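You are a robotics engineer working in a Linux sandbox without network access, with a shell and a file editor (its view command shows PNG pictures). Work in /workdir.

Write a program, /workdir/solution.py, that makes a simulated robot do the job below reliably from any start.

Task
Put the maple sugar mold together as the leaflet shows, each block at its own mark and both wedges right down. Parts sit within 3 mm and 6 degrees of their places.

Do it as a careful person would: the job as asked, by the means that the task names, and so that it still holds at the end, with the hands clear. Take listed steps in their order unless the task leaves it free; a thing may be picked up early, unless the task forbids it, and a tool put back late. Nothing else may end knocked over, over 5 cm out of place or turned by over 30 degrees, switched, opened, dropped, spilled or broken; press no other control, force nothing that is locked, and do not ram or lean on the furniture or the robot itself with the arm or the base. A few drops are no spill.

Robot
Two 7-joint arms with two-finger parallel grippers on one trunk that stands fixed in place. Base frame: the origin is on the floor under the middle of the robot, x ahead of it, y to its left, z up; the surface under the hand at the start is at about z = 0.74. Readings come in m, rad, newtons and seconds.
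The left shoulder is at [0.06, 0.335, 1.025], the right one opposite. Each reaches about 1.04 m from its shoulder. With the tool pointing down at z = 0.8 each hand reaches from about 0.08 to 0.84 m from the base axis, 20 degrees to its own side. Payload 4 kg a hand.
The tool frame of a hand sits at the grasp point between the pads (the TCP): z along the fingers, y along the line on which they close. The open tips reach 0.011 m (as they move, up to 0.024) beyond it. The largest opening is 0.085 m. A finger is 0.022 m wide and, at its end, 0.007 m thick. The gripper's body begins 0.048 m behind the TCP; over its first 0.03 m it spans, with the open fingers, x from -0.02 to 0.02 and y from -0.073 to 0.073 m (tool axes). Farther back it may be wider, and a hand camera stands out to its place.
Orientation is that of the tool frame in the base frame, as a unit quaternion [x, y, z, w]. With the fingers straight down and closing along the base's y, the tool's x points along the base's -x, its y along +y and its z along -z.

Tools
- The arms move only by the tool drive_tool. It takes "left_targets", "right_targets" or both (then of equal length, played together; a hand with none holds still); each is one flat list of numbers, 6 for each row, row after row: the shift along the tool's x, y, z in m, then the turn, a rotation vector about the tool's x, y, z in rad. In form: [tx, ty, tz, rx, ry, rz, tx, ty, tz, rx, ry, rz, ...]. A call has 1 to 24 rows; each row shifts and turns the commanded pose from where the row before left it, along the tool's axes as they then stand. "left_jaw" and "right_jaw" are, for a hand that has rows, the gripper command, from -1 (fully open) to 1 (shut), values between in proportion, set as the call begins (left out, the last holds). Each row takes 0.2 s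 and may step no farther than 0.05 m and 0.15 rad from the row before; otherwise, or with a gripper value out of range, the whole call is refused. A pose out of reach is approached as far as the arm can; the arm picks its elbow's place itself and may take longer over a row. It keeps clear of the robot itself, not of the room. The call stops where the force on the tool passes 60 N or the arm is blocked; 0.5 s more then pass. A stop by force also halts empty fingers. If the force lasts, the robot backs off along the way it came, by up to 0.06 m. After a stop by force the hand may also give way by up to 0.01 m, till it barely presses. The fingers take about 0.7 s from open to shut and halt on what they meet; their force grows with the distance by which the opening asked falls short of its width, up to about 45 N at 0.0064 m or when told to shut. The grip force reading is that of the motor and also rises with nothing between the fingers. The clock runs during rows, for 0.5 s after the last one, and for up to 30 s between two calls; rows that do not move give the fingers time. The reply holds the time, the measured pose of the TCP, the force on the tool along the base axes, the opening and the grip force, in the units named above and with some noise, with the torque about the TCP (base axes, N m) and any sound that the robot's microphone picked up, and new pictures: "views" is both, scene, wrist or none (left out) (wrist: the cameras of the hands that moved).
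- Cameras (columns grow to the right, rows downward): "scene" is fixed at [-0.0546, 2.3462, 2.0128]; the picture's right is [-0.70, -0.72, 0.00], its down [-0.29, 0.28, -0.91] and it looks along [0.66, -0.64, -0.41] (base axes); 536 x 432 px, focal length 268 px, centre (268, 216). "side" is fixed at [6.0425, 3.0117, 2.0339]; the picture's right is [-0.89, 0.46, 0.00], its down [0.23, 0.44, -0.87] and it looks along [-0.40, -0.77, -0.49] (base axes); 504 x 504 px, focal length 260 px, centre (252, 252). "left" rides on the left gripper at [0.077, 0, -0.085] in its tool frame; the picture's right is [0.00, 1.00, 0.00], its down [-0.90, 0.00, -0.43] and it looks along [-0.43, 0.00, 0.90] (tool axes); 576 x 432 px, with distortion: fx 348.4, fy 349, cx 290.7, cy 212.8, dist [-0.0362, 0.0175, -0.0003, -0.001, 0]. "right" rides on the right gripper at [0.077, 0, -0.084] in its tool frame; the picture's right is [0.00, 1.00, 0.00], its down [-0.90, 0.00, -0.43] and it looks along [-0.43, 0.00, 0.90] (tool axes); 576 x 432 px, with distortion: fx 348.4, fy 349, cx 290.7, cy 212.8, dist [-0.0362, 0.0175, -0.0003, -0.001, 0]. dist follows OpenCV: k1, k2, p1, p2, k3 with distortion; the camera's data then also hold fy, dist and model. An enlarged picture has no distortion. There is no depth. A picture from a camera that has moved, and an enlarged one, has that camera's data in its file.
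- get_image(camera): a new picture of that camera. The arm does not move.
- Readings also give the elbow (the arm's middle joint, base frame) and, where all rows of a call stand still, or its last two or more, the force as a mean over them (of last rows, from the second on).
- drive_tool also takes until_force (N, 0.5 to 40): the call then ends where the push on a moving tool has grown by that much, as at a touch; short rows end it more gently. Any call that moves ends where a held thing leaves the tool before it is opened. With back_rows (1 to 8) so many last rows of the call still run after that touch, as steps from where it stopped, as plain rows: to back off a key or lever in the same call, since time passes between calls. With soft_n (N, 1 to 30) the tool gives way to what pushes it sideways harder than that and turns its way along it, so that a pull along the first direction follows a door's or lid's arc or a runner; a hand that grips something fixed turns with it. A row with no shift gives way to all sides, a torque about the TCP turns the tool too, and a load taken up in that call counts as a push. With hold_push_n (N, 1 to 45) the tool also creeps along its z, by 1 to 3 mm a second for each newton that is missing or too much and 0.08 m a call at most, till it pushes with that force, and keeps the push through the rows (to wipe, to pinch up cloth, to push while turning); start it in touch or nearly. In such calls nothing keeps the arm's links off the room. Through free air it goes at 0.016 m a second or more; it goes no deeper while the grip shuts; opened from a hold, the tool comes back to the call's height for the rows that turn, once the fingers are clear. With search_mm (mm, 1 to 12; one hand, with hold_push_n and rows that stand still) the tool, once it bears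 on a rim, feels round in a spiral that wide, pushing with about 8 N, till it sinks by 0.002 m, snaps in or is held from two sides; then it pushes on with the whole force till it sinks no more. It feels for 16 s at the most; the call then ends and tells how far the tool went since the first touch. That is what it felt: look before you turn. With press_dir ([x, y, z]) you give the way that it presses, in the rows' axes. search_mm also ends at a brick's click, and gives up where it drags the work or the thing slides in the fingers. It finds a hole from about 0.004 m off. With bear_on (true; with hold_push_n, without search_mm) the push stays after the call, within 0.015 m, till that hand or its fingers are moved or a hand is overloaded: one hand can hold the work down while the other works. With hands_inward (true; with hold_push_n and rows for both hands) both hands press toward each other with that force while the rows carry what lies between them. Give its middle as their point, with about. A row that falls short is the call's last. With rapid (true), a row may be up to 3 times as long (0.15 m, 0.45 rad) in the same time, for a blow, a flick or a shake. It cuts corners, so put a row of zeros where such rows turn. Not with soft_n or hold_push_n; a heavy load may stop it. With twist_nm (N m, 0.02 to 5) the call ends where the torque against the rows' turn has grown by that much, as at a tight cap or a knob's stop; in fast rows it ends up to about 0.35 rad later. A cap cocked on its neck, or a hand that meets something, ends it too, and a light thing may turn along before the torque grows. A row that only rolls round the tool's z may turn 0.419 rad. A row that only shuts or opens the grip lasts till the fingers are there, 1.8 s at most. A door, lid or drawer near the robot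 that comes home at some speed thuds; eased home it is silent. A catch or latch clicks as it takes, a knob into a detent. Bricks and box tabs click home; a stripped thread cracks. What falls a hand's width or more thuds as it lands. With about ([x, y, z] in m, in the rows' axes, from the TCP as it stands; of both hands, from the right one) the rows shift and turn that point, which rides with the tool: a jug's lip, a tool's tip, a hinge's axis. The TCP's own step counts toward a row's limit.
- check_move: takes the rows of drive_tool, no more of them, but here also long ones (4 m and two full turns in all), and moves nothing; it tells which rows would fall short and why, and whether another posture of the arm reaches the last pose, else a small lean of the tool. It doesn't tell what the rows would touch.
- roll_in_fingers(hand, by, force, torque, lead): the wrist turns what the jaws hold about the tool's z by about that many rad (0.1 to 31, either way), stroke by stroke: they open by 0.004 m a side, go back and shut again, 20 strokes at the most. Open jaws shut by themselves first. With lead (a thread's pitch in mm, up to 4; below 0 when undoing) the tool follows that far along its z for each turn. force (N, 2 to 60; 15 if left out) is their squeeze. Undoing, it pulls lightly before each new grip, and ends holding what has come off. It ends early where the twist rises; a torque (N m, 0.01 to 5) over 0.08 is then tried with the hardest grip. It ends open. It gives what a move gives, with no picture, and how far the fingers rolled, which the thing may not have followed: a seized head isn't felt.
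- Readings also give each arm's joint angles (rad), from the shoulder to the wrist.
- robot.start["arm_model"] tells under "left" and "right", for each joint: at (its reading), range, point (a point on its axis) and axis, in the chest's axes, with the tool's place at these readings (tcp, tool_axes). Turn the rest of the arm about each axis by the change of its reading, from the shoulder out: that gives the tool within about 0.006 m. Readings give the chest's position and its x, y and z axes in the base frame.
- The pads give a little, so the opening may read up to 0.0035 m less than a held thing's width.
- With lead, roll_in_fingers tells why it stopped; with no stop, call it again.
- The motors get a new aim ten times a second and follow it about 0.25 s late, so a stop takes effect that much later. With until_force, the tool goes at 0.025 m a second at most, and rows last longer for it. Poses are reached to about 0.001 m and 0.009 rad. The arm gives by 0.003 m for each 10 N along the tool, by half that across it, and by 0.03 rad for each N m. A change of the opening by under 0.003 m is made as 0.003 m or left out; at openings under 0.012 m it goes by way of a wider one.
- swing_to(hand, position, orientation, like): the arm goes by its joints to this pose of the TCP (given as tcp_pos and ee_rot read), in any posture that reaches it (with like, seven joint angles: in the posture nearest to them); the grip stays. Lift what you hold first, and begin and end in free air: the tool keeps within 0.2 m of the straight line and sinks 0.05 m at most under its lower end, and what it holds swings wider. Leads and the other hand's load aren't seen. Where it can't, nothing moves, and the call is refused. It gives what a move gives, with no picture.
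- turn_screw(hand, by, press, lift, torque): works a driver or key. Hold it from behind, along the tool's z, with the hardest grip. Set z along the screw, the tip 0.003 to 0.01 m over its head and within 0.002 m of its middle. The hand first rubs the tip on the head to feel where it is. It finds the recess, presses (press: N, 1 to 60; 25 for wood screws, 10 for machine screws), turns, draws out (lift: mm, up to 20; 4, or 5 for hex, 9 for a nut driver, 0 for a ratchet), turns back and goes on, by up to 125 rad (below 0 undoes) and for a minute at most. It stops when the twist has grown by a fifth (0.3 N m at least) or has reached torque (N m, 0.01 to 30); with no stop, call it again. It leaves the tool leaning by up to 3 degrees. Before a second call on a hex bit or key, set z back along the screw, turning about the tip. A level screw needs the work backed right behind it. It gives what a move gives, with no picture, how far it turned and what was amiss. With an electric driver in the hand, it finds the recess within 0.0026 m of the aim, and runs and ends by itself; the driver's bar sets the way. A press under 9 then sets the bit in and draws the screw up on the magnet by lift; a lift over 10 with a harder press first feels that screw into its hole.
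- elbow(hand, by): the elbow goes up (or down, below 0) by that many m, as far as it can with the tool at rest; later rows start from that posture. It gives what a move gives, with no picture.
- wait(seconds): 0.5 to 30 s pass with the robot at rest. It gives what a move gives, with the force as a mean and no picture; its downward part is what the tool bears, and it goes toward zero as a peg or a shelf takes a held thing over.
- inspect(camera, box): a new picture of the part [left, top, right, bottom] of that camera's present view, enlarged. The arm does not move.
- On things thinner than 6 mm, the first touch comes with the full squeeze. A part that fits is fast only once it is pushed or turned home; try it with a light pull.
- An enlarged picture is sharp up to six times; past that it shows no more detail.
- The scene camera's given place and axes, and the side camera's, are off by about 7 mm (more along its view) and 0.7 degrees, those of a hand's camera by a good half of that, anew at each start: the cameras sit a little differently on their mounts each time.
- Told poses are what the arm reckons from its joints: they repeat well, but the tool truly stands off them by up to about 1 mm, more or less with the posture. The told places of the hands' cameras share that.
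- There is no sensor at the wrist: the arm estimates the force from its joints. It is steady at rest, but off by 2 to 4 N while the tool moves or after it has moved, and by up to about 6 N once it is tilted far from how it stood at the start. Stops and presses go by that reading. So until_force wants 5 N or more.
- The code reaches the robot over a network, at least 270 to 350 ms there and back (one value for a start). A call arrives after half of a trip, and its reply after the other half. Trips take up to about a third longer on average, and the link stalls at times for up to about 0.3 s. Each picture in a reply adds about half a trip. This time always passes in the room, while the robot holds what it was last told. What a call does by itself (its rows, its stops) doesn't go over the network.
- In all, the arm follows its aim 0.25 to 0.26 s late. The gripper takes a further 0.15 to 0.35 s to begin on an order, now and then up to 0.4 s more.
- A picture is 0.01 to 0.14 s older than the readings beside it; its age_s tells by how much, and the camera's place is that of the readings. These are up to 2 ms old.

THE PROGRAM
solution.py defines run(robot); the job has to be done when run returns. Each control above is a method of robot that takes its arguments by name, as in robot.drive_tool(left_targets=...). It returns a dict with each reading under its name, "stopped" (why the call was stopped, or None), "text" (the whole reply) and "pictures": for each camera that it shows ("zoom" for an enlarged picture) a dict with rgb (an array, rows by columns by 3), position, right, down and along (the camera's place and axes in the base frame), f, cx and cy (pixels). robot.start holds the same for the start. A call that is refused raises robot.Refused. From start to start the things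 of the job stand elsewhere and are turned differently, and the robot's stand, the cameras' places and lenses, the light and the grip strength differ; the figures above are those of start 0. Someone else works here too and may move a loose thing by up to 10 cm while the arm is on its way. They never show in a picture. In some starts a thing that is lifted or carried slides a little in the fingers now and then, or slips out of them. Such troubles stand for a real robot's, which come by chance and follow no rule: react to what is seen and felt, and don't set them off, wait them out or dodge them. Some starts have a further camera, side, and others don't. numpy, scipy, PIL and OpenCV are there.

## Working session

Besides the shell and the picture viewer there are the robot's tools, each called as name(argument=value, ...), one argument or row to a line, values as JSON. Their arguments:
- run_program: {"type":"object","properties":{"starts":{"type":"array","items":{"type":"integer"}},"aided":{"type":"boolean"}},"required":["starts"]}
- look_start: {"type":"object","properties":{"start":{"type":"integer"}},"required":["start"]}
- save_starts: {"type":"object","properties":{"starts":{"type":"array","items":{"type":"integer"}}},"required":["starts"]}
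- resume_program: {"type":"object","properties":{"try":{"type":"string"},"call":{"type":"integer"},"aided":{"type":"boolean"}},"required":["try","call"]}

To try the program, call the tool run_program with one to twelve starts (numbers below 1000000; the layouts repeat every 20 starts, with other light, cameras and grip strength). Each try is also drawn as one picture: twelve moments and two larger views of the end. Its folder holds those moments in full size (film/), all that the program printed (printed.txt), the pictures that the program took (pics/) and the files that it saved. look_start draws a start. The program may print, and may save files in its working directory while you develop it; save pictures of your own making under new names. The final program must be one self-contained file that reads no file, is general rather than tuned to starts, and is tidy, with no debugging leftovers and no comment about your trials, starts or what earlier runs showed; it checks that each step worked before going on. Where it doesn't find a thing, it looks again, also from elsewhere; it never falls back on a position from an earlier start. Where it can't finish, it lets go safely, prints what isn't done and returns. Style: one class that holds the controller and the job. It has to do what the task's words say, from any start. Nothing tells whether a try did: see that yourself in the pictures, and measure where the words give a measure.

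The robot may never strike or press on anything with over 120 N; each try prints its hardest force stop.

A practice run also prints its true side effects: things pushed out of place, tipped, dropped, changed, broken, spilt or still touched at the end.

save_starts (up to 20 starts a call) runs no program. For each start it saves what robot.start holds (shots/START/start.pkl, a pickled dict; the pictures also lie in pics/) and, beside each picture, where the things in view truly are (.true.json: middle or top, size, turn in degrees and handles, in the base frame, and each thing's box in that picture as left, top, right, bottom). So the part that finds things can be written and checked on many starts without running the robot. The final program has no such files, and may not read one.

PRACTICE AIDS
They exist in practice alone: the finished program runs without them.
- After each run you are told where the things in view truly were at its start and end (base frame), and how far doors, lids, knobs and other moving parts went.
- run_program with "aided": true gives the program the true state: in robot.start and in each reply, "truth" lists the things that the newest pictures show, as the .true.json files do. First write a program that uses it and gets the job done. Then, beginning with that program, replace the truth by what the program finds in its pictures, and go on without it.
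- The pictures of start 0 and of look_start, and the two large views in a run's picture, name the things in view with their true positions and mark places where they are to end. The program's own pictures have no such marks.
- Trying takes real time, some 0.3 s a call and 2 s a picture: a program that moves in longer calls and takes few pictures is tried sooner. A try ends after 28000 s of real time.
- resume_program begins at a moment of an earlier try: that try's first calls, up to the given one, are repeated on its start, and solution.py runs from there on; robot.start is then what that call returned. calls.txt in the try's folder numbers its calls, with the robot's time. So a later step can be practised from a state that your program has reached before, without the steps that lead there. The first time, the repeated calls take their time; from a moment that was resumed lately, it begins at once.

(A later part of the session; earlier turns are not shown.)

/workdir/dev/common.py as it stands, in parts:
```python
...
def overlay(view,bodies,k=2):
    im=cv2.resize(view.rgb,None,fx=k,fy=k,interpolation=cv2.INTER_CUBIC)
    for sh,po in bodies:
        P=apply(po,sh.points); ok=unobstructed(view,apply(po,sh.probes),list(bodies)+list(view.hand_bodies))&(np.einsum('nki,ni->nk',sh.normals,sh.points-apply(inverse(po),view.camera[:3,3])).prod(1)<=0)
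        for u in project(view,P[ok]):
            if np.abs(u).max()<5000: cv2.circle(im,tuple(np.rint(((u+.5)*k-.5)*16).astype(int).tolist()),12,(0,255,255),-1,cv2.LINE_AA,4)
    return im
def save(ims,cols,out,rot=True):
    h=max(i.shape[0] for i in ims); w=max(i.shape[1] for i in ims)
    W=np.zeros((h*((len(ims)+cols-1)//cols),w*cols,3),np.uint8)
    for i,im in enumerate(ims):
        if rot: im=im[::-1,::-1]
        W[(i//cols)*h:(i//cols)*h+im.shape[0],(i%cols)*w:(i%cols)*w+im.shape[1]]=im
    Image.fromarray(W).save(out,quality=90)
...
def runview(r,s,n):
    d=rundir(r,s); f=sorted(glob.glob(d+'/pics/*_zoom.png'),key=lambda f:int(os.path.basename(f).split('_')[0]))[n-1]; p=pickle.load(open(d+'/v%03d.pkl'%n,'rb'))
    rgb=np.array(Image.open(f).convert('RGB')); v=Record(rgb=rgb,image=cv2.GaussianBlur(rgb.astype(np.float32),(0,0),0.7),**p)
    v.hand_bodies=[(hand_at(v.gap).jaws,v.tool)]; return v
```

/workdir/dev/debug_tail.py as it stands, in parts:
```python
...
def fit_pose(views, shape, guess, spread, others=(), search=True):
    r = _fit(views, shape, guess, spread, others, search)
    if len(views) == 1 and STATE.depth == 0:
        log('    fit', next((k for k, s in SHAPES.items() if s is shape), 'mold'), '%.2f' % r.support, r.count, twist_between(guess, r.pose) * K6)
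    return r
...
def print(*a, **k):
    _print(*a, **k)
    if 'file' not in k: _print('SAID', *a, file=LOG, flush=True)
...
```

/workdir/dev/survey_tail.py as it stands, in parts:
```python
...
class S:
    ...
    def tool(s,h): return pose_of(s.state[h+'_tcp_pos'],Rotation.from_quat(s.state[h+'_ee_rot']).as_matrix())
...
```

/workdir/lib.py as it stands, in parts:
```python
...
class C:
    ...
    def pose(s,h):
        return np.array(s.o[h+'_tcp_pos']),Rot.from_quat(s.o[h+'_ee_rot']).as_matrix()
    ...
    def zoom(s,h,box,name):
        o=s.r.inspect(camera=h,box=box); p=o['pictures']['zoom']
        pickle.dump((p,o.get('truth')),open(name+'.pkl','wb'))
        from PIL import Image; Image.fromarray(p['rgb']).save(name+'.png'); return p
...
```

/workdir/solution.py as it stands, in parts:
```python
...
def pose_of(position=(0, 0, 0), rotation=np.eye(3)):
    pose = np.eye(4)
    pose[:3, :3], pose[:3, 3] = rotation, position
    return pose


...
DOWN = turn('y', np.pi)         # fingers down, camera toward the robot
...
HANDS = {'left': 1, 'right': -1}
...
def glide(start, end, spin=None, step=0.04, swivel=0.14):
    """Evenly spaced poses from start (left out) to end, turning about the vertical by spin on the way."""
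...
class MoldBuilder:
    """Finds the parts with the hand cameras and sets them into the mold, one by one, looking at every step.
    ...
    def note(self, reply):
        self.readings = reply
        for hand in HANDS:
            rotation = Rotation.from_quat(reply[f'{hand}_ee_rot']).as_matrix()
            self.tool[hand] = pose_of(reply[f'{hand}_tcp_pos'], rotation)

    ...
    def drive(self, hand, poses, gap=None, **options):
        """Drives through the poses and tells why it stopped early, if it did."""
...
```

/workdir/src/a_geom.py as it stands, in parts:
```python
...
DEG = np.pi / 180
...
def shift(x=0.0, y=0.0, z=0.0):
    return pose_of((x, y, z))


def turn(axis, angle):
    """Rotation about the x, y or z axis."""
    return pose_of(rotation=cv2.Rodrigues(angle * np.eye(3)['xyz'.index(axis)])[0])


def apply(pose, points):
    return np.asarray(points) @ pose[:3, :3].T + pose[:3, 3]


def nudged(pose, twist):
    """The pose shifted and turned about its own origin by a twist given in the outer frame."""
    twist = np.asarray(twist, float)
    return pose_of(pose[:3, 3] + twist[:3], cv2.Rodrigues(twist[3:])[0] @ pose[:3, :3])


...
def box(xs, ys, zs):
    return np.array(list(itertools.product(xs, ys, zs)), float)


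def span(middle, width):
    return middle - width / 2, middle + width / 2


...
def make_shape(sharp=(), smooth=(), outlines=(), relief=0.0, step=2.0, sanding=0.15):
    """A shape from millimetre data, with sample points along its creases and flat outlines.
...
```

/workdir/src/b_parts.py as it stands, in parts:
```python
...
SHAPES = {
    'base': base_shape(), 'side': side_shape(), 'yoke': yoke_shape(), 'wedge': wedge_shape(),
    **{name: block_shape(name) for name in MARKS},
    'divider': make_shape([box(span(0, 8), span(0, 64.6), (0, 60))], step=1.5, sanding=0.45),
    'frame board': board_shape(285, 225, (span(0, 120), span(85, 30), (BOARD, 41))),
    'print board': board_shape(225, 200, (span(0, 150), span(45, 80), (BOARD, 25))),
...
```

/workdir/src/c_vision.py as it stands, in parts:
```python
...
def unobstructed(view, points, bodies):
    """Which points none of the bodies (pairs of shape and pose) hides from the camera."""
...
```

View /workdir/pics/t.jpg

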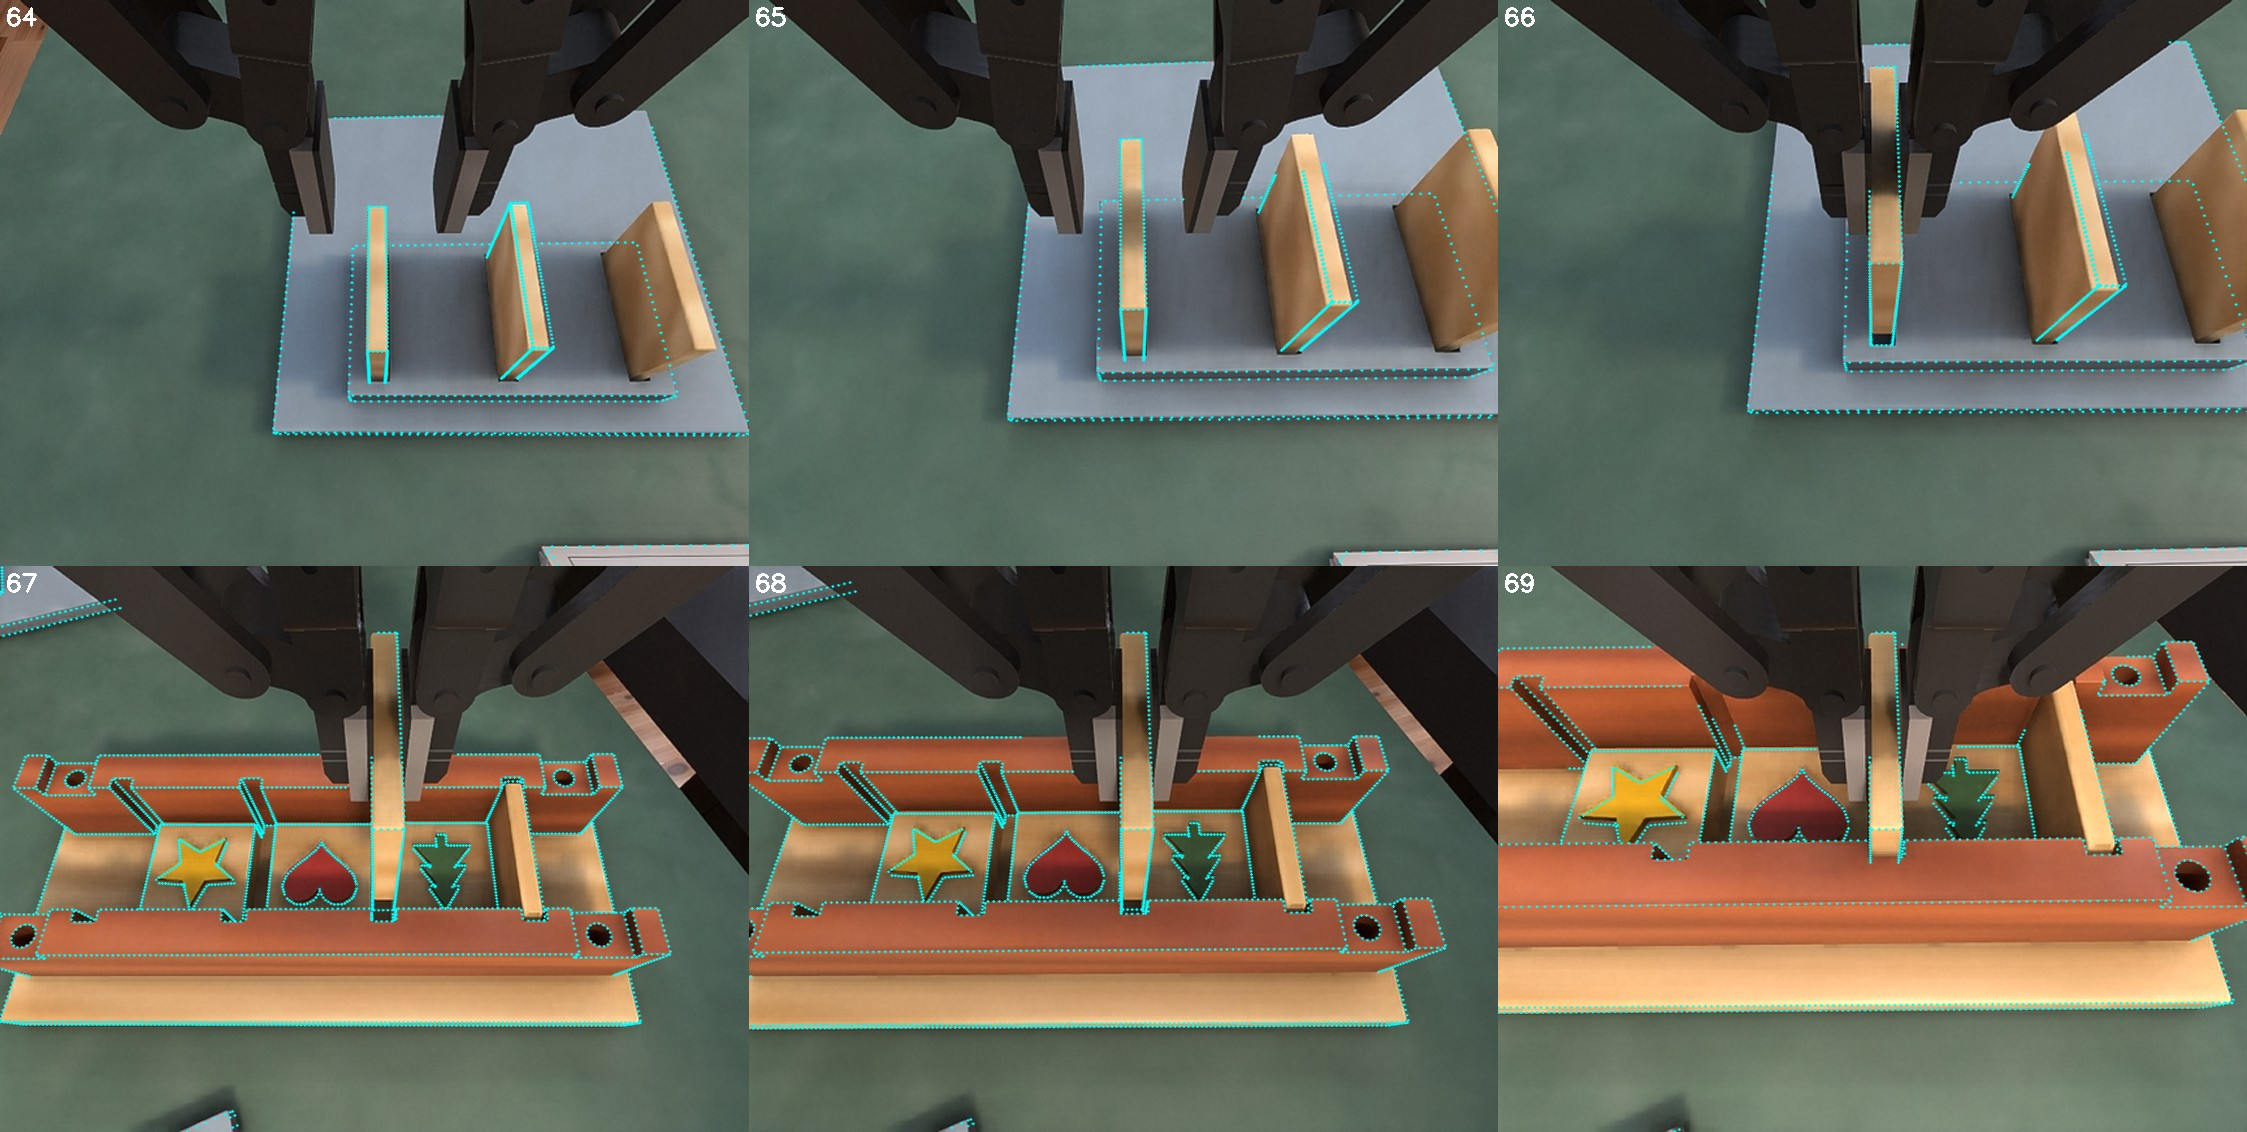

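```bash
cd /workdir && sed -n 23,39p runs/010_start3/log.txt; cat > dev/t.py <<'E'
exec(open('/workdir/dev/common.py').read())
ims=[]
for n,(x,y,w) in ((66,(220,130,130)),(67,(220,130,130))):
    v=runview(10,3,n); im=v.rgb[::-1,::-1][y+40:y+40+w,x+10:x+10+w]; ims.append(cv2.resize(im,None,fx=5,fy=5,interpolation=cv2.INTER_CUBIC))
v=runview(10,3,66); ims.append(cv2.resize(v.rgb[::-1,::-1][60:290,360:576],None,fx=2.8,fy=2.8,interpolation=cv2.INTER_CUBIC))
save(ims,3,'pics/t.jpg',rot=False)
v=runview(10,3,67); B=[b for b in v.bodies if b[0]=='base'][0]; sh=SHAPES['base']
w=(np.abs(sh.points[:,0]+.087)<.005)&(sh.points[:,2]>.055); print(w.sum())
f=np.einsum('nki,ni->nk',sh.normals,sh.points-apply(inverse(B[1]),v.camera[:3,3])).prod(1)<=0
print((w&f).sum(), unobstructed(v,apply(B[1],sh.probes[w&f]),[(sh,B[1])]).sum())
E
python dev/t.py
```

```text
stock 28s missing {} table 0.7373
    base [ 565.58 -117.32  737.29] [-19.12   0.     0.  ] 
    leaflet [ 855.66 -180.65  740.84] [90.88  0.19  0.19] 
    print board [ 615.33 -404.41  736.89] [-90.05  -0.21   0.04] 
    frame board [642.06 211.27 736.98] [-87.86  -0.06   0.11] 
    side [551.86 207.79 747.78] [-87.87  -0.08  -0.01] 
    side [603.49 209.6  748.54] [92.22  0.1  -0.05] 
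    divider [ 660.85 -465.69  751.67] [90.67  2.26 -1.23] 
    divider [ 660.62 -404.95  751.31] [-89.64  -0.99   0.77] 
    divider [ 660.28 -404.52  751.11] [-89.71  -0.44   0.36] 
    tree [ 470.08 -455.81  738.43] [-125.96   -0.01   -0.01] 
    heart [ 571.85 -317.4   748.62] [-166.25   -0.28   -0.09] 
    star [ 557.2  -404.38  748.7 ] [-90.    -0.05   0.04] 
    wedge [726.   249.89 749.2 ] [-90.25   0.01   0.01] 
    wedge [728.63 179.77 749.33] [-90.17   0.12   0.  ] 
    yoke [667.02 139.96 747.39] [ 1.99  0.04 -0.65] 
    yoke [648.24 311.53 742.56] [-174.75    0.17    6.04] 
172
44 44
```

View /workdir/pics/t.jpg

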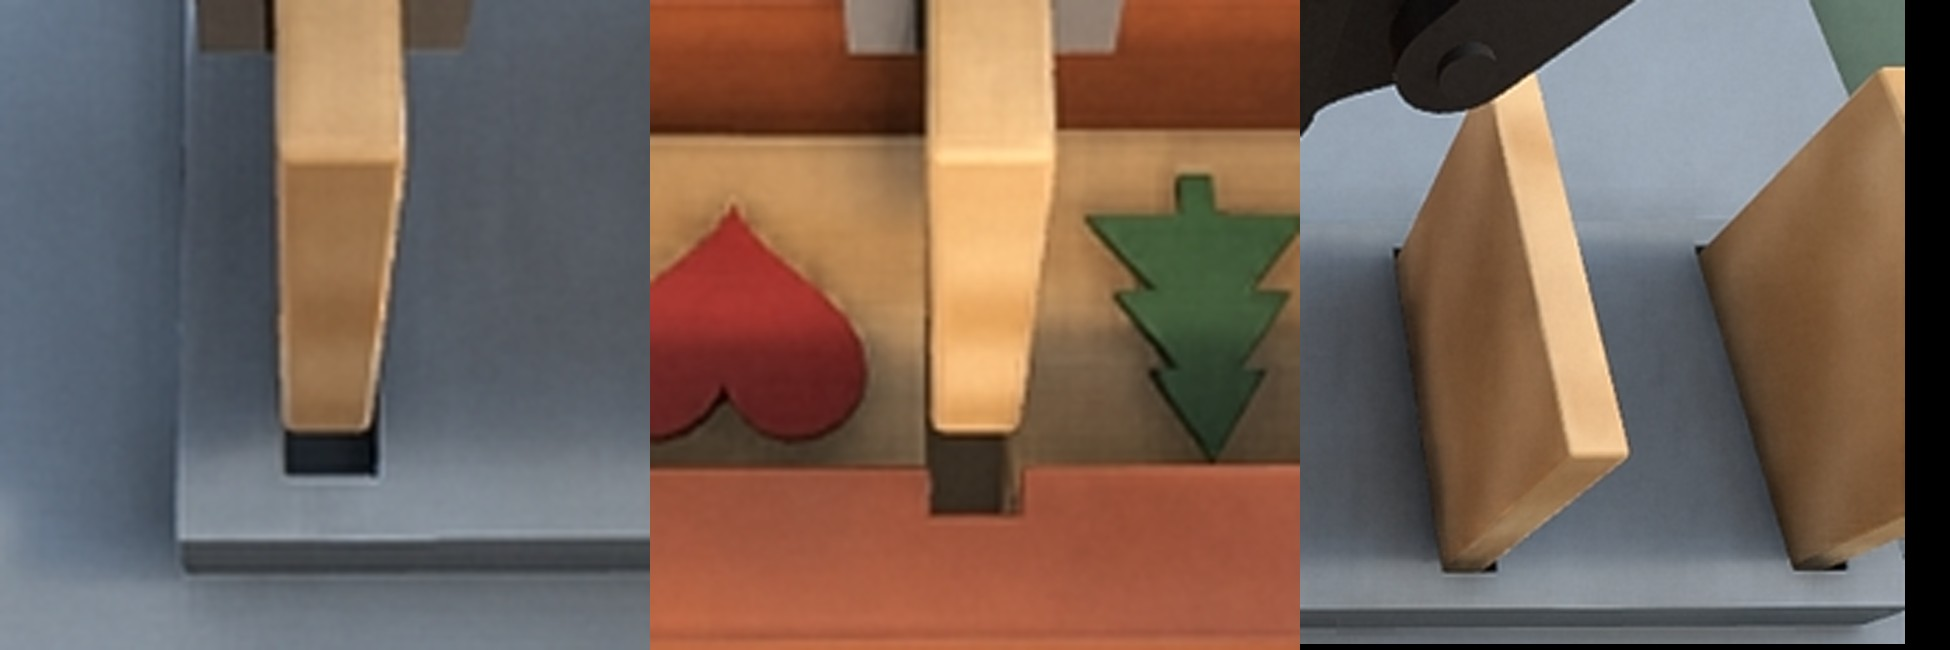

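```bash
cd /workdir && cat > dev/t.py <<'E'
exec(open('/workdir/dev/common.py').read())
K6 = np.array([1e3] * 3 + [1 / DEG] * 3)
v=runview(10,3,67); B=[b for b in v.bodies if b[0]=='base'][0]; sh=SHAPES['base']
w=(np.abs(sh.points[:,0]+.087)<.005)&(sh.points[:,2]>.055)
f=np.einsum('nki,ni->nk',sh.normals,sh.points-apply(inverse(B[1]),v.camera[:3,3])).prod(1)<=0
for k,p,s in v.bodies: print(k, unobstructed(v,apply(B[1],sh.probes[w&f]),[(SHAPES[k],p)]).sum(),end='; ')
print('hand',unobstructed(v,apply(B[1],sh.probes[w&f]),v.hand_bodies).sum())
for sand in (0.45,0.3,0.15):
  D=make_shape([box(span(0, 8), span(0, 64.6), (0, 60))], step=1.5, sanding=sand)
  print(sand)
  for n in range(64,76):
    v=runview(10,3,n); p=min((b[1] for b in v.bodies if b[0]=='divider'),key=lambda p:np.linalg.norm(p[:3,3]-v.tool[:3,3]))
    oth=[(SHAPES[k],q) for k,q,s in v.bodies if q is not p]
    base=[b for b in v.bodies if b[0]=='base'][0][1]
    r=max((fit_pose([v],D,nudged(p,[0,0,dz,0,0,0])@shift(z=.06)@turn('x',a*DEG)@shift(z=-.06),[.002]*3+[.03]*3,oth) for a in (-4,0,4) for dz in (0,-.003)),key=lambda r:r.support)
    g=inverse(v.tool)@r.pose@shift(z=.06)
    print(n,'%.2f'%r.support,r.count,'top in tool',g[:3,3]*1e3,np.degrees(g[:3,2]),'sd',np.sqrt(np.diag(inverse(r.information)))*K6, 'z',(inverse(base)@r.pose)[:3,3]*1e3 if n>66 else r.pose[:3,3]*1e3)
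E
python dev/t.py
```

```text
base 44; leaflet 44; print board 44; frame board 44; side 40; side 41; divider 44; divider 44; divider 44; tree 44; heart 44; star 44; wedge 44; wedge 44; yoke 44; yoke 44; hand 44
0.45
64 0.89 201 top in tool [ 2.35  2.08 68.8 ] [  5.12   1.82 -57.04] sd [1.1  0.23 1.04 0.25 1.04 0.14] z [ 660.28 -464.83  754.6 ]
65 0.88 169 top in tool [-0.67  0.52 30.17] [ -0.71   1.99 -57.26] sd [1.01 0.28 0.85 0.28 0.64 0.15] z [ 664.35 -464.84  754.07]
66 0.86 154 top in tool [-0.12  0.35  1.35] [ -0.17   0.18 -57.3 ] sd [0.35 0.18 0.42 0.17 0.25 0.19] z [ 665.03 -465.79  771.93]
67 0.86 210 top in tool [-1.62 -0.11  3.47] [  1.8    0.01 -57.27] sd [0.34 0.84 0.65 0.51 0.23 0.12] z [-28.61   2.04  78.22]
68 0.88 164 top in tool [-1.49  0.15  3.33] [  1.57  -0.16 -57.27] sd [0.34 0.81 0.61 0.48 0.2  0.19] z [-28.1   0.8  64.1]
69 0.87 89 top in tool [-0.57 -0.02  1.98] [  0.31   0.22 -57.29] sd [0.68 0.91 0.66 0.51 0.57 0.15] z [-28.61   5.29  21.51]
70 0.88 93 top in tool [-0.54  0.26  1.38] [ -0.64  -0.37 -57.29] sd [0.63 0.88 0.67 0.49 0.51 0.14] z [-27.86   5.8   21.64]
71 0.88 150 top in tool [-1.59  0.13  2.81] [  0.57   0.01 -57.29] sd [0.22 0.34 0.44 0.25 0.18 0.18] z [-27.22   5.08  65.65]
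72 0.87 154 top in tool [-0.49  0.06  0.5 ] [ -2.35  -0.62 -57.24] sd [0.21 0.33 0.4  0.24 0.17 0.17] z [-27.67   5.88  66.25]
73 0.86 88 top in tool [-2.38  0.17  3.22] [ -0.32   0.45 -57.29] sd [0.73 1.05 0.74 0.55 0.6  0.16] z [-29.04   5.01  19.76]
74 0.89 168 top in tool [-2.11 -0.11  4.61] [ -3.84  -0.29 -57.17] sd [0.2  0.39 0.88 0.32 0.2  0.13] z [-28.45   5.78  65.02]
75 0.88 140 top in tool [-2.52 -0.2   3.43] [ -0.25  -0.61 -57.29] sd [0.4  1.08 0.74 0.55 0.23 0.13] z [-29.2    2.76  25.71]
0.3
64 0.93 198 top in tool [ 1.53  2.11 69.96] [  4.86   1.84 -57.06] sd [1.09 0.23 1.08 0.25 1.19 0.14] z [ 659.76 -464.88  753.41]
65 0.91 165 top in tool [-2.    0.47 32.58] [  1.05   1.96 -57.25] sd [1.   0.26 0.83 0.26 0.67 0.16] z [ 661.22 -464.92  751.6 ]
66 0.87 154 top in tool [-0.52  0.37  1.94] [ -0.16   0.21 -57.3 ] sd [0.34 0.18 0.41 0.16 0.25 0.19] z [ 664.63 -465.79  771.33]
67 0.89 156 top in tool [-1.25  0.38  1.62] [  3.62   0.28 -57.18] sd [0.24 0.38 1.09 0.32 0.19 0.22] z [-28.4    0.51  80.16]
68 0.88 155 top in tool [-1.08  0.36  1.27] [  3.67   0.24 -57.18] sd [0.25 0.38 1.09 0.32 0.19 0.22] z [-28.32  -0.98  66.27]
69 0.88 94 top in tool [-1.02  0.08  2.61] [  0.48   0.59 -57.29] sd [0.45 0.9  0.65 0.5  0.37 0.12] z [-28.89   4.67  20.89]
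70 0.90 107 top in tool [-1.43  0.24  2.6 ] [ -0.12  -0.06 -57.3 ] sd [0.36 0.89 0.66 0.48 0.21 0.13] z [-28.2    4.39  20.4 ]
71 0.89 161 top in tool [-2.04  0.21  3.47] [  0.58  -0.03 -57.29] sd [0.21 0.36 0.42 0.26 0.17 0.18] z [-27.12   4.6   65.01]
72 0.89 163 top in tool [-3.33 -0.2   5.21] [  2.    -0.03 -57.26] sd [0.25 0.52 0.47 0.32 0.2  0.17] z [-28.5   -1.58  61.64]
73 0.91 87 top in tool [-2.85  0.17  3.89] [ -0.18   0.3  -57.29] sd [0.68 0.95 0.67 0.51 0.57 0.15] z [-28.87   4.37  19.1 ]
74 0.91 179 top in tool [-2.65  0.31  2.54] [  1.54   0.1  -57.28] sd [0.2  0.44 1.15 0.36 0.2  0.17] z [-28.43  -0.33  67.17]
75 0.89 116 top in tool [-2.32  0.24  3.13] [ -0.63  -0.17 -57.29] sd [0.34 0.91 0.63 0.48 0.19 0.14] z [-29.23   3.37  26.  ]
0.15
64 0.96 193 top in tool [-1.87  2.09 73.35] [  2.27   1.75 -57.22] sd [1.11 0.23 1.09 0.25 0.89 0.14] z [ 659.15 -465.09  749.83]
65 0.95 163 top in tool [-2.6   0.47 33.64] [  1.35   1.91 -57.25] sd [0.96 0.24 0.79 0.24 0.64 0.16] z [ 660.32 -465.    750.53]
66 0.86 154 top in tool [-0.92  0.36  2.55] [ -0.16   0.36 -57.29] sd [0.35 0.18 0.45 0.16 0.26 0.18] z [ 664.26 -465.64  770.71]
67 0.93 161 top in tool [-3.33  0.19  5.83] [  2.9    0.22 -57.22] sd [0.21 0.36 0.45 0.26 0.16 0.19] z [-28.5   -0.84  75.92]
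68 0.91 158 top in tool [-3.39 -0.18  5.93] [  2.87   0.2  -57.22] sd [0.23 0.37 0.42 0.26 0.18 0.19] z [-28.81  -2.48  61.57]
69 0.86 88 top in tool [-2.01  0.2   3.97] [  1.17   0.09 -57.28] sd [0.75 0.89 0.65 0.51 0.62 0.16] z [-28.24   2.96  19.52]
70 0.88 98 top in tool [-2.26  0.21  3.74] [  0.36   0.02 -57.29] sd [0.37 0.89 0.65 0.48 0.22 0.13] z [-28.33   3.07  19.25]
71 0.91 160 top in tool [-3.41  0.16  5.24] [  1.78   0.02 -57.27] sd [0.27 0.56 0.53 0.36 0.19 0.18] z [-27.25   1.94  63.32]
72 0.91 179 top in tool [-3.65  0.19  5.61] [  2.16   0.04 -57.25] sd [0.19 0.42 0.51 0.29 0.16 0.18] z [-28.18  -2.08  61.26]
73 0.92 85 top in tool [-3.33  0.19  4.55] [  0.03   0.18 -57.3 ] sd [0.7  0.91 0.64 0.5  0.59 0.15] z [-28.73   3.66  18.45]
74 0.94 178 top in tool [-4.26  0.16  5.68] [  0.98   0.06 -57.29] sd [0.19 0.41 0.51 0.28 0.15 0.17] z [-28.52  -1.45  64.05]
75 0.90 101 top in tool [-3.53 -0.22  4.82] [  0.09   0.14 -57.3 ] sd [0.5  0.87 0.59 0.46 0.4  0.15] z [-30.     1.36  24.36]
```

```bash
cd /workdir && grep -n inspect runs/010_start3/calls.txt | sed -n '66,67p'; sed -n '180,186p' runs/010_start3/calls.txt; cat src/[a-e]_*.py > solution.py; cat >> solution.py <<'E'

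def run(robot):
    job = MoldBuilder.__new__(MoldBuilder)
    job.robot = robot; job.tool = {}; job.note(robot.wait(seconds=0.5)); job.aim = dict(job.tool); job.held = dict.fromkeys(HANDS)
    print(job.tool['right'])
    job.drive('right', glide(job.tool['right'], shift(0.5, -0.1, 0.95) @ turn('z', np.pi / 2) @ DOWN))
    mount = pose_of((0.077, 0, -0.084), np.array([[0, 1, 0], [-0.903, 0, -0.43], [-0.43, 0, 0.903]]).T)
    camera = shift(0.5, -0.1, 0.915) @ turn('z', -np.pi / 2) @ turn('y', -85 * DEG) @ DOWN @ turn('z', np.pi / 2) @ shift(z=-0.27)
    job.drive('left', glide(job.tool['left'], camera @ inverse(mount)))
    robot.inspect(camera='left', box=[200, 150, 376, 282])
E
```

```text
183:183 336.8 s inspect
185:185 341.4 s inspect
180 333.2 s drive_tool
181 334.9 s drive_tool
182 336.4 s drive_tool
183 336.8 s inspect
184 341.1 s drive_tool
185 341.4 s inspect
186 343.2 s drive_tool
```

resume_program(
  try="runs/010_start3",
  call=185,
)

```text
start 3: the program ran to its end; ended at 357 s after 5 calls; force stops 0; side effects: sm divider2 is still touched; picture: runs/011_start3/film.png
truly, at the start (base frame, m): mold base middle [0.565, -0.118, 0.771], turned -19.0 degrees; tree block middle [0.47, -0.457, 0.749], turned -126.0 degrees; heart block middle [0.572, -0.318, 0.76], turned -166.0 degrees; star block middle [0.557, -0.405, 0.76], turned -90.0 degrees; divider middle [0.66, -0.345, 0.783], turned -90.0 degrees; divider middle [0.66, -0.405, 0.783], turned -90.0 degrees; divider middle [0.66, -0.465, 0.783], turned -90.0 degrees; mold side middle [0.552, 0.207, 0.773], turned -88.0 degrees; yoke middle [0.647, 0.313, 0.768], turned -174.0 degrees; wedge middle [0.725, 0.249, 0.781], turned -88.0 degrees; mold side middle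 [0.604, 0.209, 0.773], turned 92.0 degrees; yoke middle [0.666, 0.139, 0.773], turned 2.0 degrees; wedge middle [0.728, 0.179, 0.781], turned -88.0 degrees; mold frame board middle [0.642, 0.211, 0.76], turned -88.0 degrees; mold print board middle [0.615, -0.405, 0.752], turned -90.0 degrees
truly, at the end (base frame, m): mold base middle [0.464, -0.02, 0.771], turned -21.0 degrees; tree block middle [0.411, 0.003, 0.767], turned -21.0 degrees; heart block middle [0.465, -0.017, 0.767], turned -21.0 degrees; star block middle [0.519, -0.037, 0.767], turned -21.0 degrees; divider middle [0.66, -0.345, 0.783], turned -90.0 degrees; divider middle [0.66, -0.405, 0.783], turned -90.0 degrees; divider middle [0.501, -0.097, 0.918], turned -180.0 degrees; mold side middle [0.452, -0.052, 0.78], turned -21.0 degrees; yoke middle [0.647, 0.313, 0.768], turned -174.0 degrees; wedge middle [0.725, 0.249, 0.781], turned -88.0 degrees; mold side middle [0.478, 0.018, 0.78], turned 159.0 degrees; yoke middle [0.666, 0.139, 0.773], turned 2.0 degrees; wedge middle [0.728, 0.179, 0.781], turned -88.0 degrees; mold frame board middle [0.642, 0.211, 0.76], turned -88.0 degrees; sugar mold leaflet middle [0.855, -0.182, 0.873], turned -89.0 degrees; mold print board middle [0.615, -0.405, 0.752], turned -90.0 degrees
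truly, parts that move: battery charger power button slides from 0 (shut) to 3 (open) mm: -0 at the start, -0 to -0 on the way, -0 at the end
[[ 3.45360943e-01  9.38461708e-01  3.92961507e-03  4.38000000e-01]
 [ 9.38469711e-01 -3.45354941e-01 -2.13687826e-03 -4.70000000e-03]
 [-6.48266438e-04  4.42581901e-03 -9.99989996e-01  8.78700000e-01]
 [ 0.00000000e+00  0.00000000e+00  0.00000000e+00  1.00000000e+00]]
```

```bash
cd /workdir && ls runs/011_start3/pics | tail -4; cp $(ls runs/011_start3/pics/*zoom.png | sort -t/ -k4 -n | tail -1) pics/t.png
```

```text
218_zoom.json
218_zoom.png
224_zoom.json
224_zoom.png
```

View /workdir/pics/t.png

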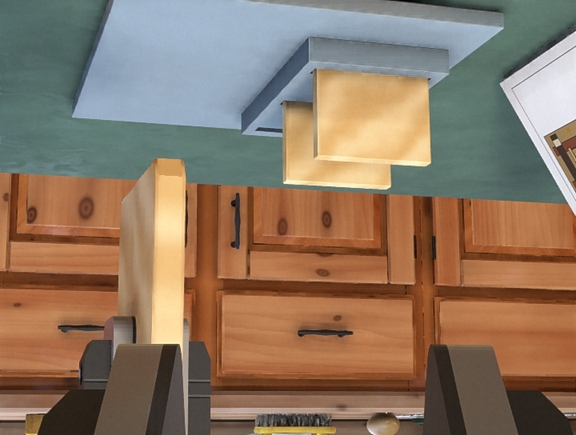

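```bash
cd /workdir && python - <<'E'
s=open('solution.py').read()
s=s.replace("""    robot.inspect(camera='left', box=[200, 150, 376, 282])
""","""    robot.inspect(camera='left', box=[200, 150, 376, 282])
    job.drive('right', glide(job.tool['right'], shift(0.5, -0.1, 0.94) @ DOWN))
    robot.inspect(camera='left', box=[200, 150, 376, 282])
""").replace("shift(0.5, -0.1, 0.95)","shift(0.5, -0.1, 0.94)").replace("shift(0.5, -0.1, 0.915)","shift(0.5, -0.1, 0.905)")
open('solution.py','w').write(s)
E
```

```text
(no output)
```

resume_program(
  try="runs/010_start3",
  call=185,
)

```text
start 3: the program ran to its end; ended at 362 s after 7 calls; force stops 0; side effects: sm divider2 is still touched; picture: runs/012_start3/film.png
truly, at the start (base frame, m): mold base middle [0.565, -0.118, 0.771], turned -19.0 degrees; tree block middle [0.47, -0.457, 0.749], turned -126.0 degrees; heart block middle [0.572, -0.318, 0.76], turned -166.0 degrees; star block middle [0.557, -0.405, 0.76], turned -90.0 degrees; divider middle [0.66, -0.345, 0.783], turned -90.0 degrees; divider middle [0.66, -0.405, 0.783], turned -90.0 degrees; divider middle [0.66, -0.465, 0.783], turned -90.0 degrees; mold side middle [0.552, 0.207, 0.773], turned -88.0 degrees; yoke middle [0.647, 0.313, 0.768], turned -174.0 degrees; wedge middle [0.725, 0.249, 0.781], turned -88.0 degrees; mold side middle [0.604, 0.209, 0.773], turned 92.0 degrees; yoke middle [0.666, 0.139, 0.773], turned 2.0 degrees; wedge middle [0.728, 0.179, 0.781], turned -88.0 degrees; mold frame board middle [0.642, 0.211, 0.76], turned -88.0 degrees; mold print board middle [0.615, -0.405, 0.752], turned -90.0 degrees
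truly, at the end (base frame, m): mold base middle [0.464, -0.02, 0.771], turned -21.0 degrees; tree block middle [0.411, 0.003, 0.767], turned -21.0 degrees; heart block middle [0.465, -0.017, 0.767], turned -21.0 degrees; star block middle [0.519, -0.037, 0.767], turned -21.0 degrees; divider middle [0.66, -0.345, 0.783], turned -90.0 degrees; divider middle [0.66, -0.405, 0.783], turned -90.0 degrees; divider middle [0.503, -0.1, 0.908], turned 90.0 degrees; mold side middle [0.452, -0.052, 0.78], turned -21.0 degrees; yoke middle [0.647, 0.313, 0.768], turned -174.0 degrees; wedge middle [0.725, 0.249, 0.781], turned -88.0 degrees; mold side middle [0.478, 0.018, 0.78], turned 159.0 degrees; yoke middle [0.666, 0.139, 0.773], turned 2.0 degrees; wedge middle [0.728, 0.179, 0.781], turned -88.0 degrees; mold frame board middle [0.642, 0.211, 0.76], turned -88.0 degrees; sugar mold leaflet middle [0.855, -0.182, 0.873], turned -89.0 degrees; mold print board middle [0.615, -0.405, 0.752], turned -90.0 degrees
truly, parts that move: battery charger power button slides from 0 (shut) to 3 (open) mm: -0 at the start, -0 to -0 on the way, -0 at the end
[[ 3.45360943e-01  9.38461708e-01  3.92961507e-03  4.38000000e-01]
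 [ 9.38469711e-01 -3.45354941e-01 -2.13687826e-03 -5.00000000e-03]
 [-6.48266438e-04  4.42581901e-03 -9.99989996e-01  8.78600000e-01]
 [ 0.00000000e+00  0.00000000e+00  0.00000000e+00  1.00000000e+00]]
```

```bash
cd /workdir && cat > dev/t.py <<'E'
exec(open('/workdir/dev/common.py').read())
fs=sorted(glob.glob('runs/012_start3/pics/*zoom.png'),key=lambda f:int(os.path.basename(f).split('_')[0]))[-2:]
print(fs,[json.load(open(f[:-3]+'json')) for f in fs])
save([cv2.resize(np.array(Image.open(f).convert('RGB')),None,fx=1.7,fy=1.7,interpolation=cv2.INTER_CUBIC) for f in fs],2,'pics/t.jpg')
E
python dev/t.py
```

```text
['runs/012_start3/pics/224_zoom.png', 'runs/012_start3/pics/227_zoom.png'] [{'position': [0.4509, 0.2184, 0.9663], 'right': [0.9545, 0.2943, 0.0486], 'down': [0.0173, -0.2174, 0.9759], 'along': [0.2977, -0.9306, -0.2126], 'f': 1135.9, 'cx': 296.5, 'cy': 207.0, 'age_s': 0.105}, {'position': [0.4508, 0.2185, 0.9662], 'right': [0.9546, 0.294, 0.0485], 'down': [0.0173, -0.2173, 0.9759], 'along': [0.2974, -0.9307, -0.2125], 'f': 1135.9, 'cx': 296.5, 'cy': 207.0, 'age_s': 0.108}]
```

View /workdir/pics/t.jpg

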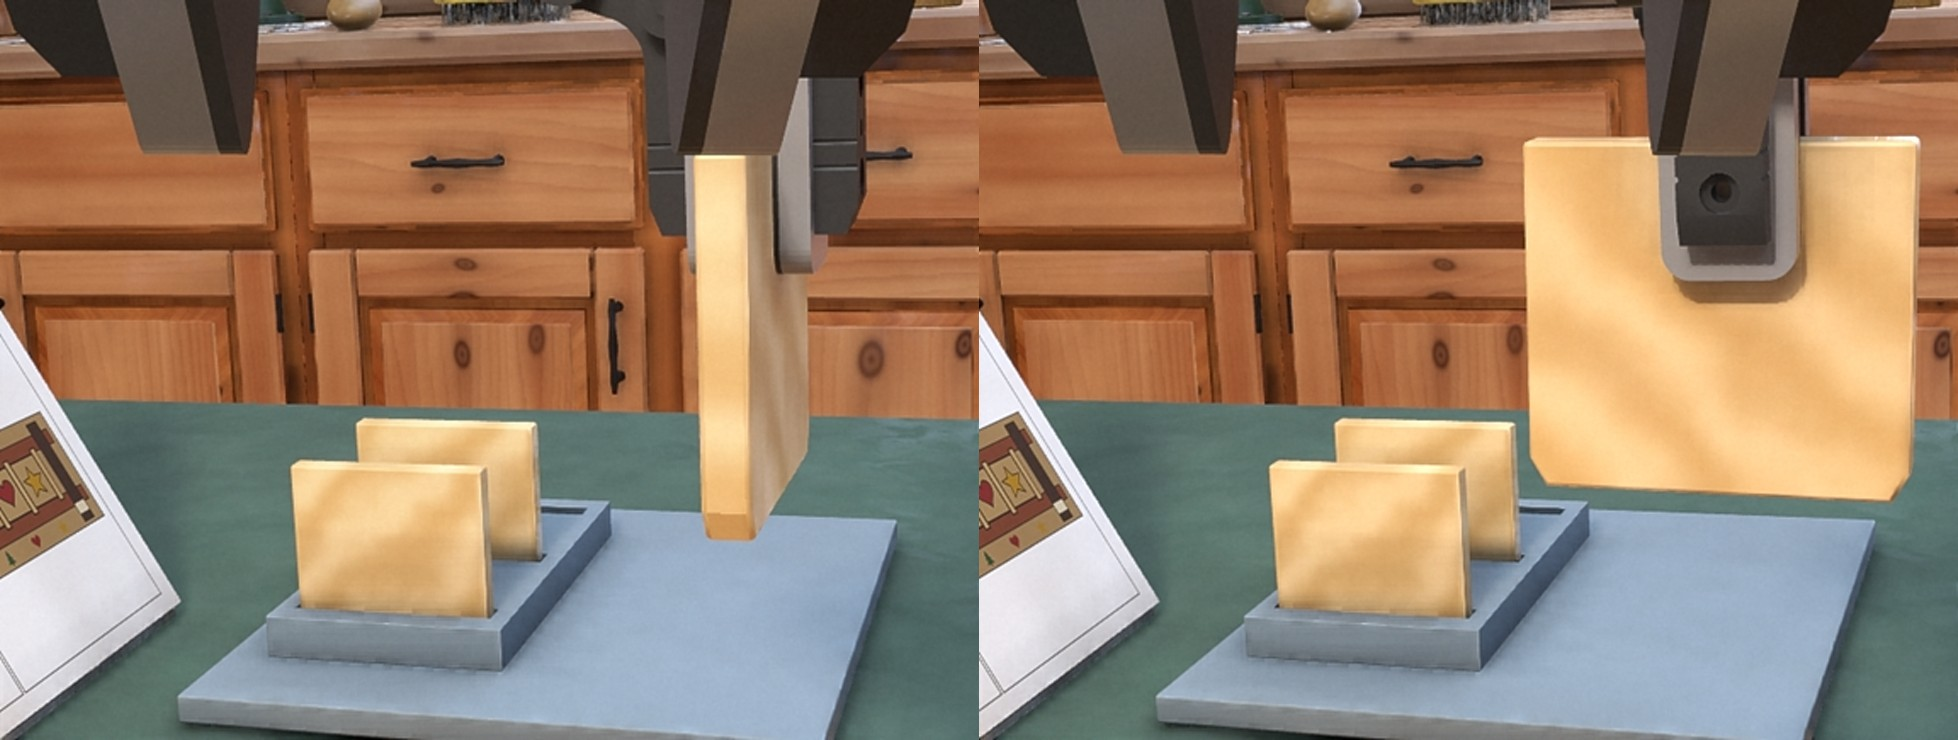

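```bash
cd /workdir && cat > dev/t.py <<'E'
exec(open('/workdir/dev/common.py').read())
K6 = np.array([1e3] * 3 + [1 / DEG] * 3)
for sand in (0.25,0.15,0.05):
  D=make_shape([np.vstack([box(span(0, 8), span(0, 64.6), (4, 60)),box(span(0, 8), span(0, 58.6), [0])])], step=1.5, sanding=sand)
  print(sand)
  for n in range(64,76):
    v=runview(10,3,n); p=min((b[1] for b in v.bodies if b[0]=='divider'),key=lambda p:np.linalg.norm(p[:3,3]-v.tool[:3,3]))
    oth=[(SHAPES[k],q) for k,q,s in v.bodies if q is not p]
    base=[b for b in v.bodies if b[0]=='base'][0][1]
    r=max((fit_pose([v],D,nudged(p,[0,0,dz,0,0,0])@shift(z=.06)@turn('x',a*DEG)@shift(z=-.06),[.002]*3+[.03]*3,oth) for a in (-4,0,4) for dz in (0,-.003)),key=lambda r:r.support)
    g=inverse(v.tool)@r.pose@shift(z=.06)
    print(n,'%.2f'%r.support,r.count,'top in tool',g[:3,3]*1e3,np.degrees(g[:2,2]), 'z',(inverse(base)@r.pose)[:3,3]*1e3 if n>66 else r.pose[:3,3]*1e3)
v=runview(10,3,67); save([overlay(v,[(SHAPES[b[0]],b[1]) for b in v.bodies if b[0]=='base'],2.5)[150:800]],1,'pics/t.jpg')
E
python dev/t.py
```

```text
0.25
64 0.94 193 top in tool [-1.53  2.08 72.74] [2.31 1.79] z [ 659.42 -465.02  750.45]
65 0.93 165 top in tool [-2.17  0.47 32.88] [1.12 1.94] z [ 660.98 -464.95  751.3 ]
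66 0.87 149 top in tool [-1.5   0.35  3.28] [0.99 0.12] z [ 662.48 -465.88  769.94]
67 0.96 134 top in tool [-2.47  0.12  4.61] [2.29 0.18] z [-28.54   0.66  77.11]
68 0.94 143 top in tool [-2.39  0.12  4.46] [2.29 0.18] z [-28.49  -0.86  63.  ]
69 0.91 80 top in tool [-1.48  0.11  3.24] [0.83 0.22] z [-28.47   3.84  20.26]
70 0.90 87 top in tool [-1.67  0.24  2.93] [ 0.02 -0.43] z [-27.82   4.    20.07]
71 0.92 173 top in tool [-2.81  0.19  4.43] [ 1.38 -0.03] z [-27.16   2.98  64.09]
72 0.92 174 top in tool [-2.68  0.24  4.21] [1.55 0.02] z [-28.12  -0.44  62.61]
73 0.91 85 top in tool [-3.06  0.19  4.19] [-0.07  0.26] z [-28.82   4.04  18.8 ]
74 0.93 163 top in tool [-3.43  0.14  4.63] [0.29 0.07] z [-28.56   0.13  65.04]
75 0.90 115 top in tool [-2.59  0.24  3.51] [-0.48 -0.14] z [-29.25   2.93  25.63]
0.15
64 0.96 191 top in tool [-1.87  2.09 73.35] [2.25 1.75] z [ 659.16 -465.09  749.83]
65 0.94 163 top in tool [-2.63  0.45 33.68] [1.36 1.94] z [ 660.29 -464.96  750.49]
66 0.89 150 top in tool [-2.37  0.3   4.4 ] [1.77 0.17] z [ 660.83 -465.8   768.79]
67 0.93 150 top in tool [-2.86  0.2   5.23] [2.28 0.21] z [-28.48   0.3   76.49]
68 0.92 148 top in tool [-2.81 -0.07  5.1 ] [2.01 0.18] z [-28.69  -0.99  62.35]
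69 0.85 88 top in tool [-1.69  0.26  3.54] [0.9 0. ] z [-28.1    3.56  19.95]
70 0.89 102 top in tool [-2.23  0.24  3.69] [0.35 0.03] z [-28.32   3.11  19.29]
71 0.92 161 top in tool [-3.    0.19  4.68] [1.34 0.  ] z [-27.19   2.82  63.84]
72 0.92 146 top in tool [-3.11 -0.05  4.94] [1.45 0.06] z [-28.45  -0.78  61.88]
73 0.92 85 top in tool [-3.34  0.19  4.55] [0.04 0.17] z [-28.72   3.65  18.45]
74 0.95 138 top in tool [-3.74  0.09  5.1 ] [0.26 0.09] z [-28.62  -0.16  64.59]
75 0.90 114 top in tool [-3.15  0.22  4.27] [-0.17 -0.09] z [-29.32   2.03  24.89]
0.05
64 0.97 191 top in tool [-2.19  2.09 74.  ] [2.28 1.71] z [ 658.83 -465.17  749.18]
65 0.96 161 top in tool [-3.01  0.48 34.35] [1.58 1.93] z [ 659.7  -465.02  749.81]
66 0.91 149 top in tool [-2.8   0.29  5.04] [1.94 0.17] z [ 660.24 -465.8   768.14]
67 0.91 150 top in tool [-3.03  0.23  5.45] [2.25 0.22] z [-28.46   0.15  76.27]
68 0.91 151 top in tool [-3.12  0.2   5.6 ] [2.28 0.15] z [-28.38  -1.58  61.87]
69 0.85 94 top in tool [-2.09  0.26  4.1 ] [1.1  0.02] z [-28.12   2.96  19.4 ]
70 0.88 94 top in tool [-2.74  0.23  4.4 ] [0.63 0.05] z [-28.35   2.31  18.58]
71 0.92 172 top in tool [-3.29  0.17  5.12] [1.32 0.03] z [-27.24   2.55  63.4 ]
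72 0.90 155 top in tool [-3.48  0.17  5.49] [1.55 0.06] z [-28.23  -1.26  61.35]
73 0.92 84 top in tool [-4.15  0.17  5.67] [0.56 0.19] z [-28.77   2.27  17.35]
74 0.96 136 top in tool [-3.91  0.13  5.33] [0.27 0.04] z [-28.54  -0.35  64.36]
75 0.88 105 top in tool [-3.74  0.2   5.09] [ 0.15 -0.01] z [-29.42   1.08  24.11]
```

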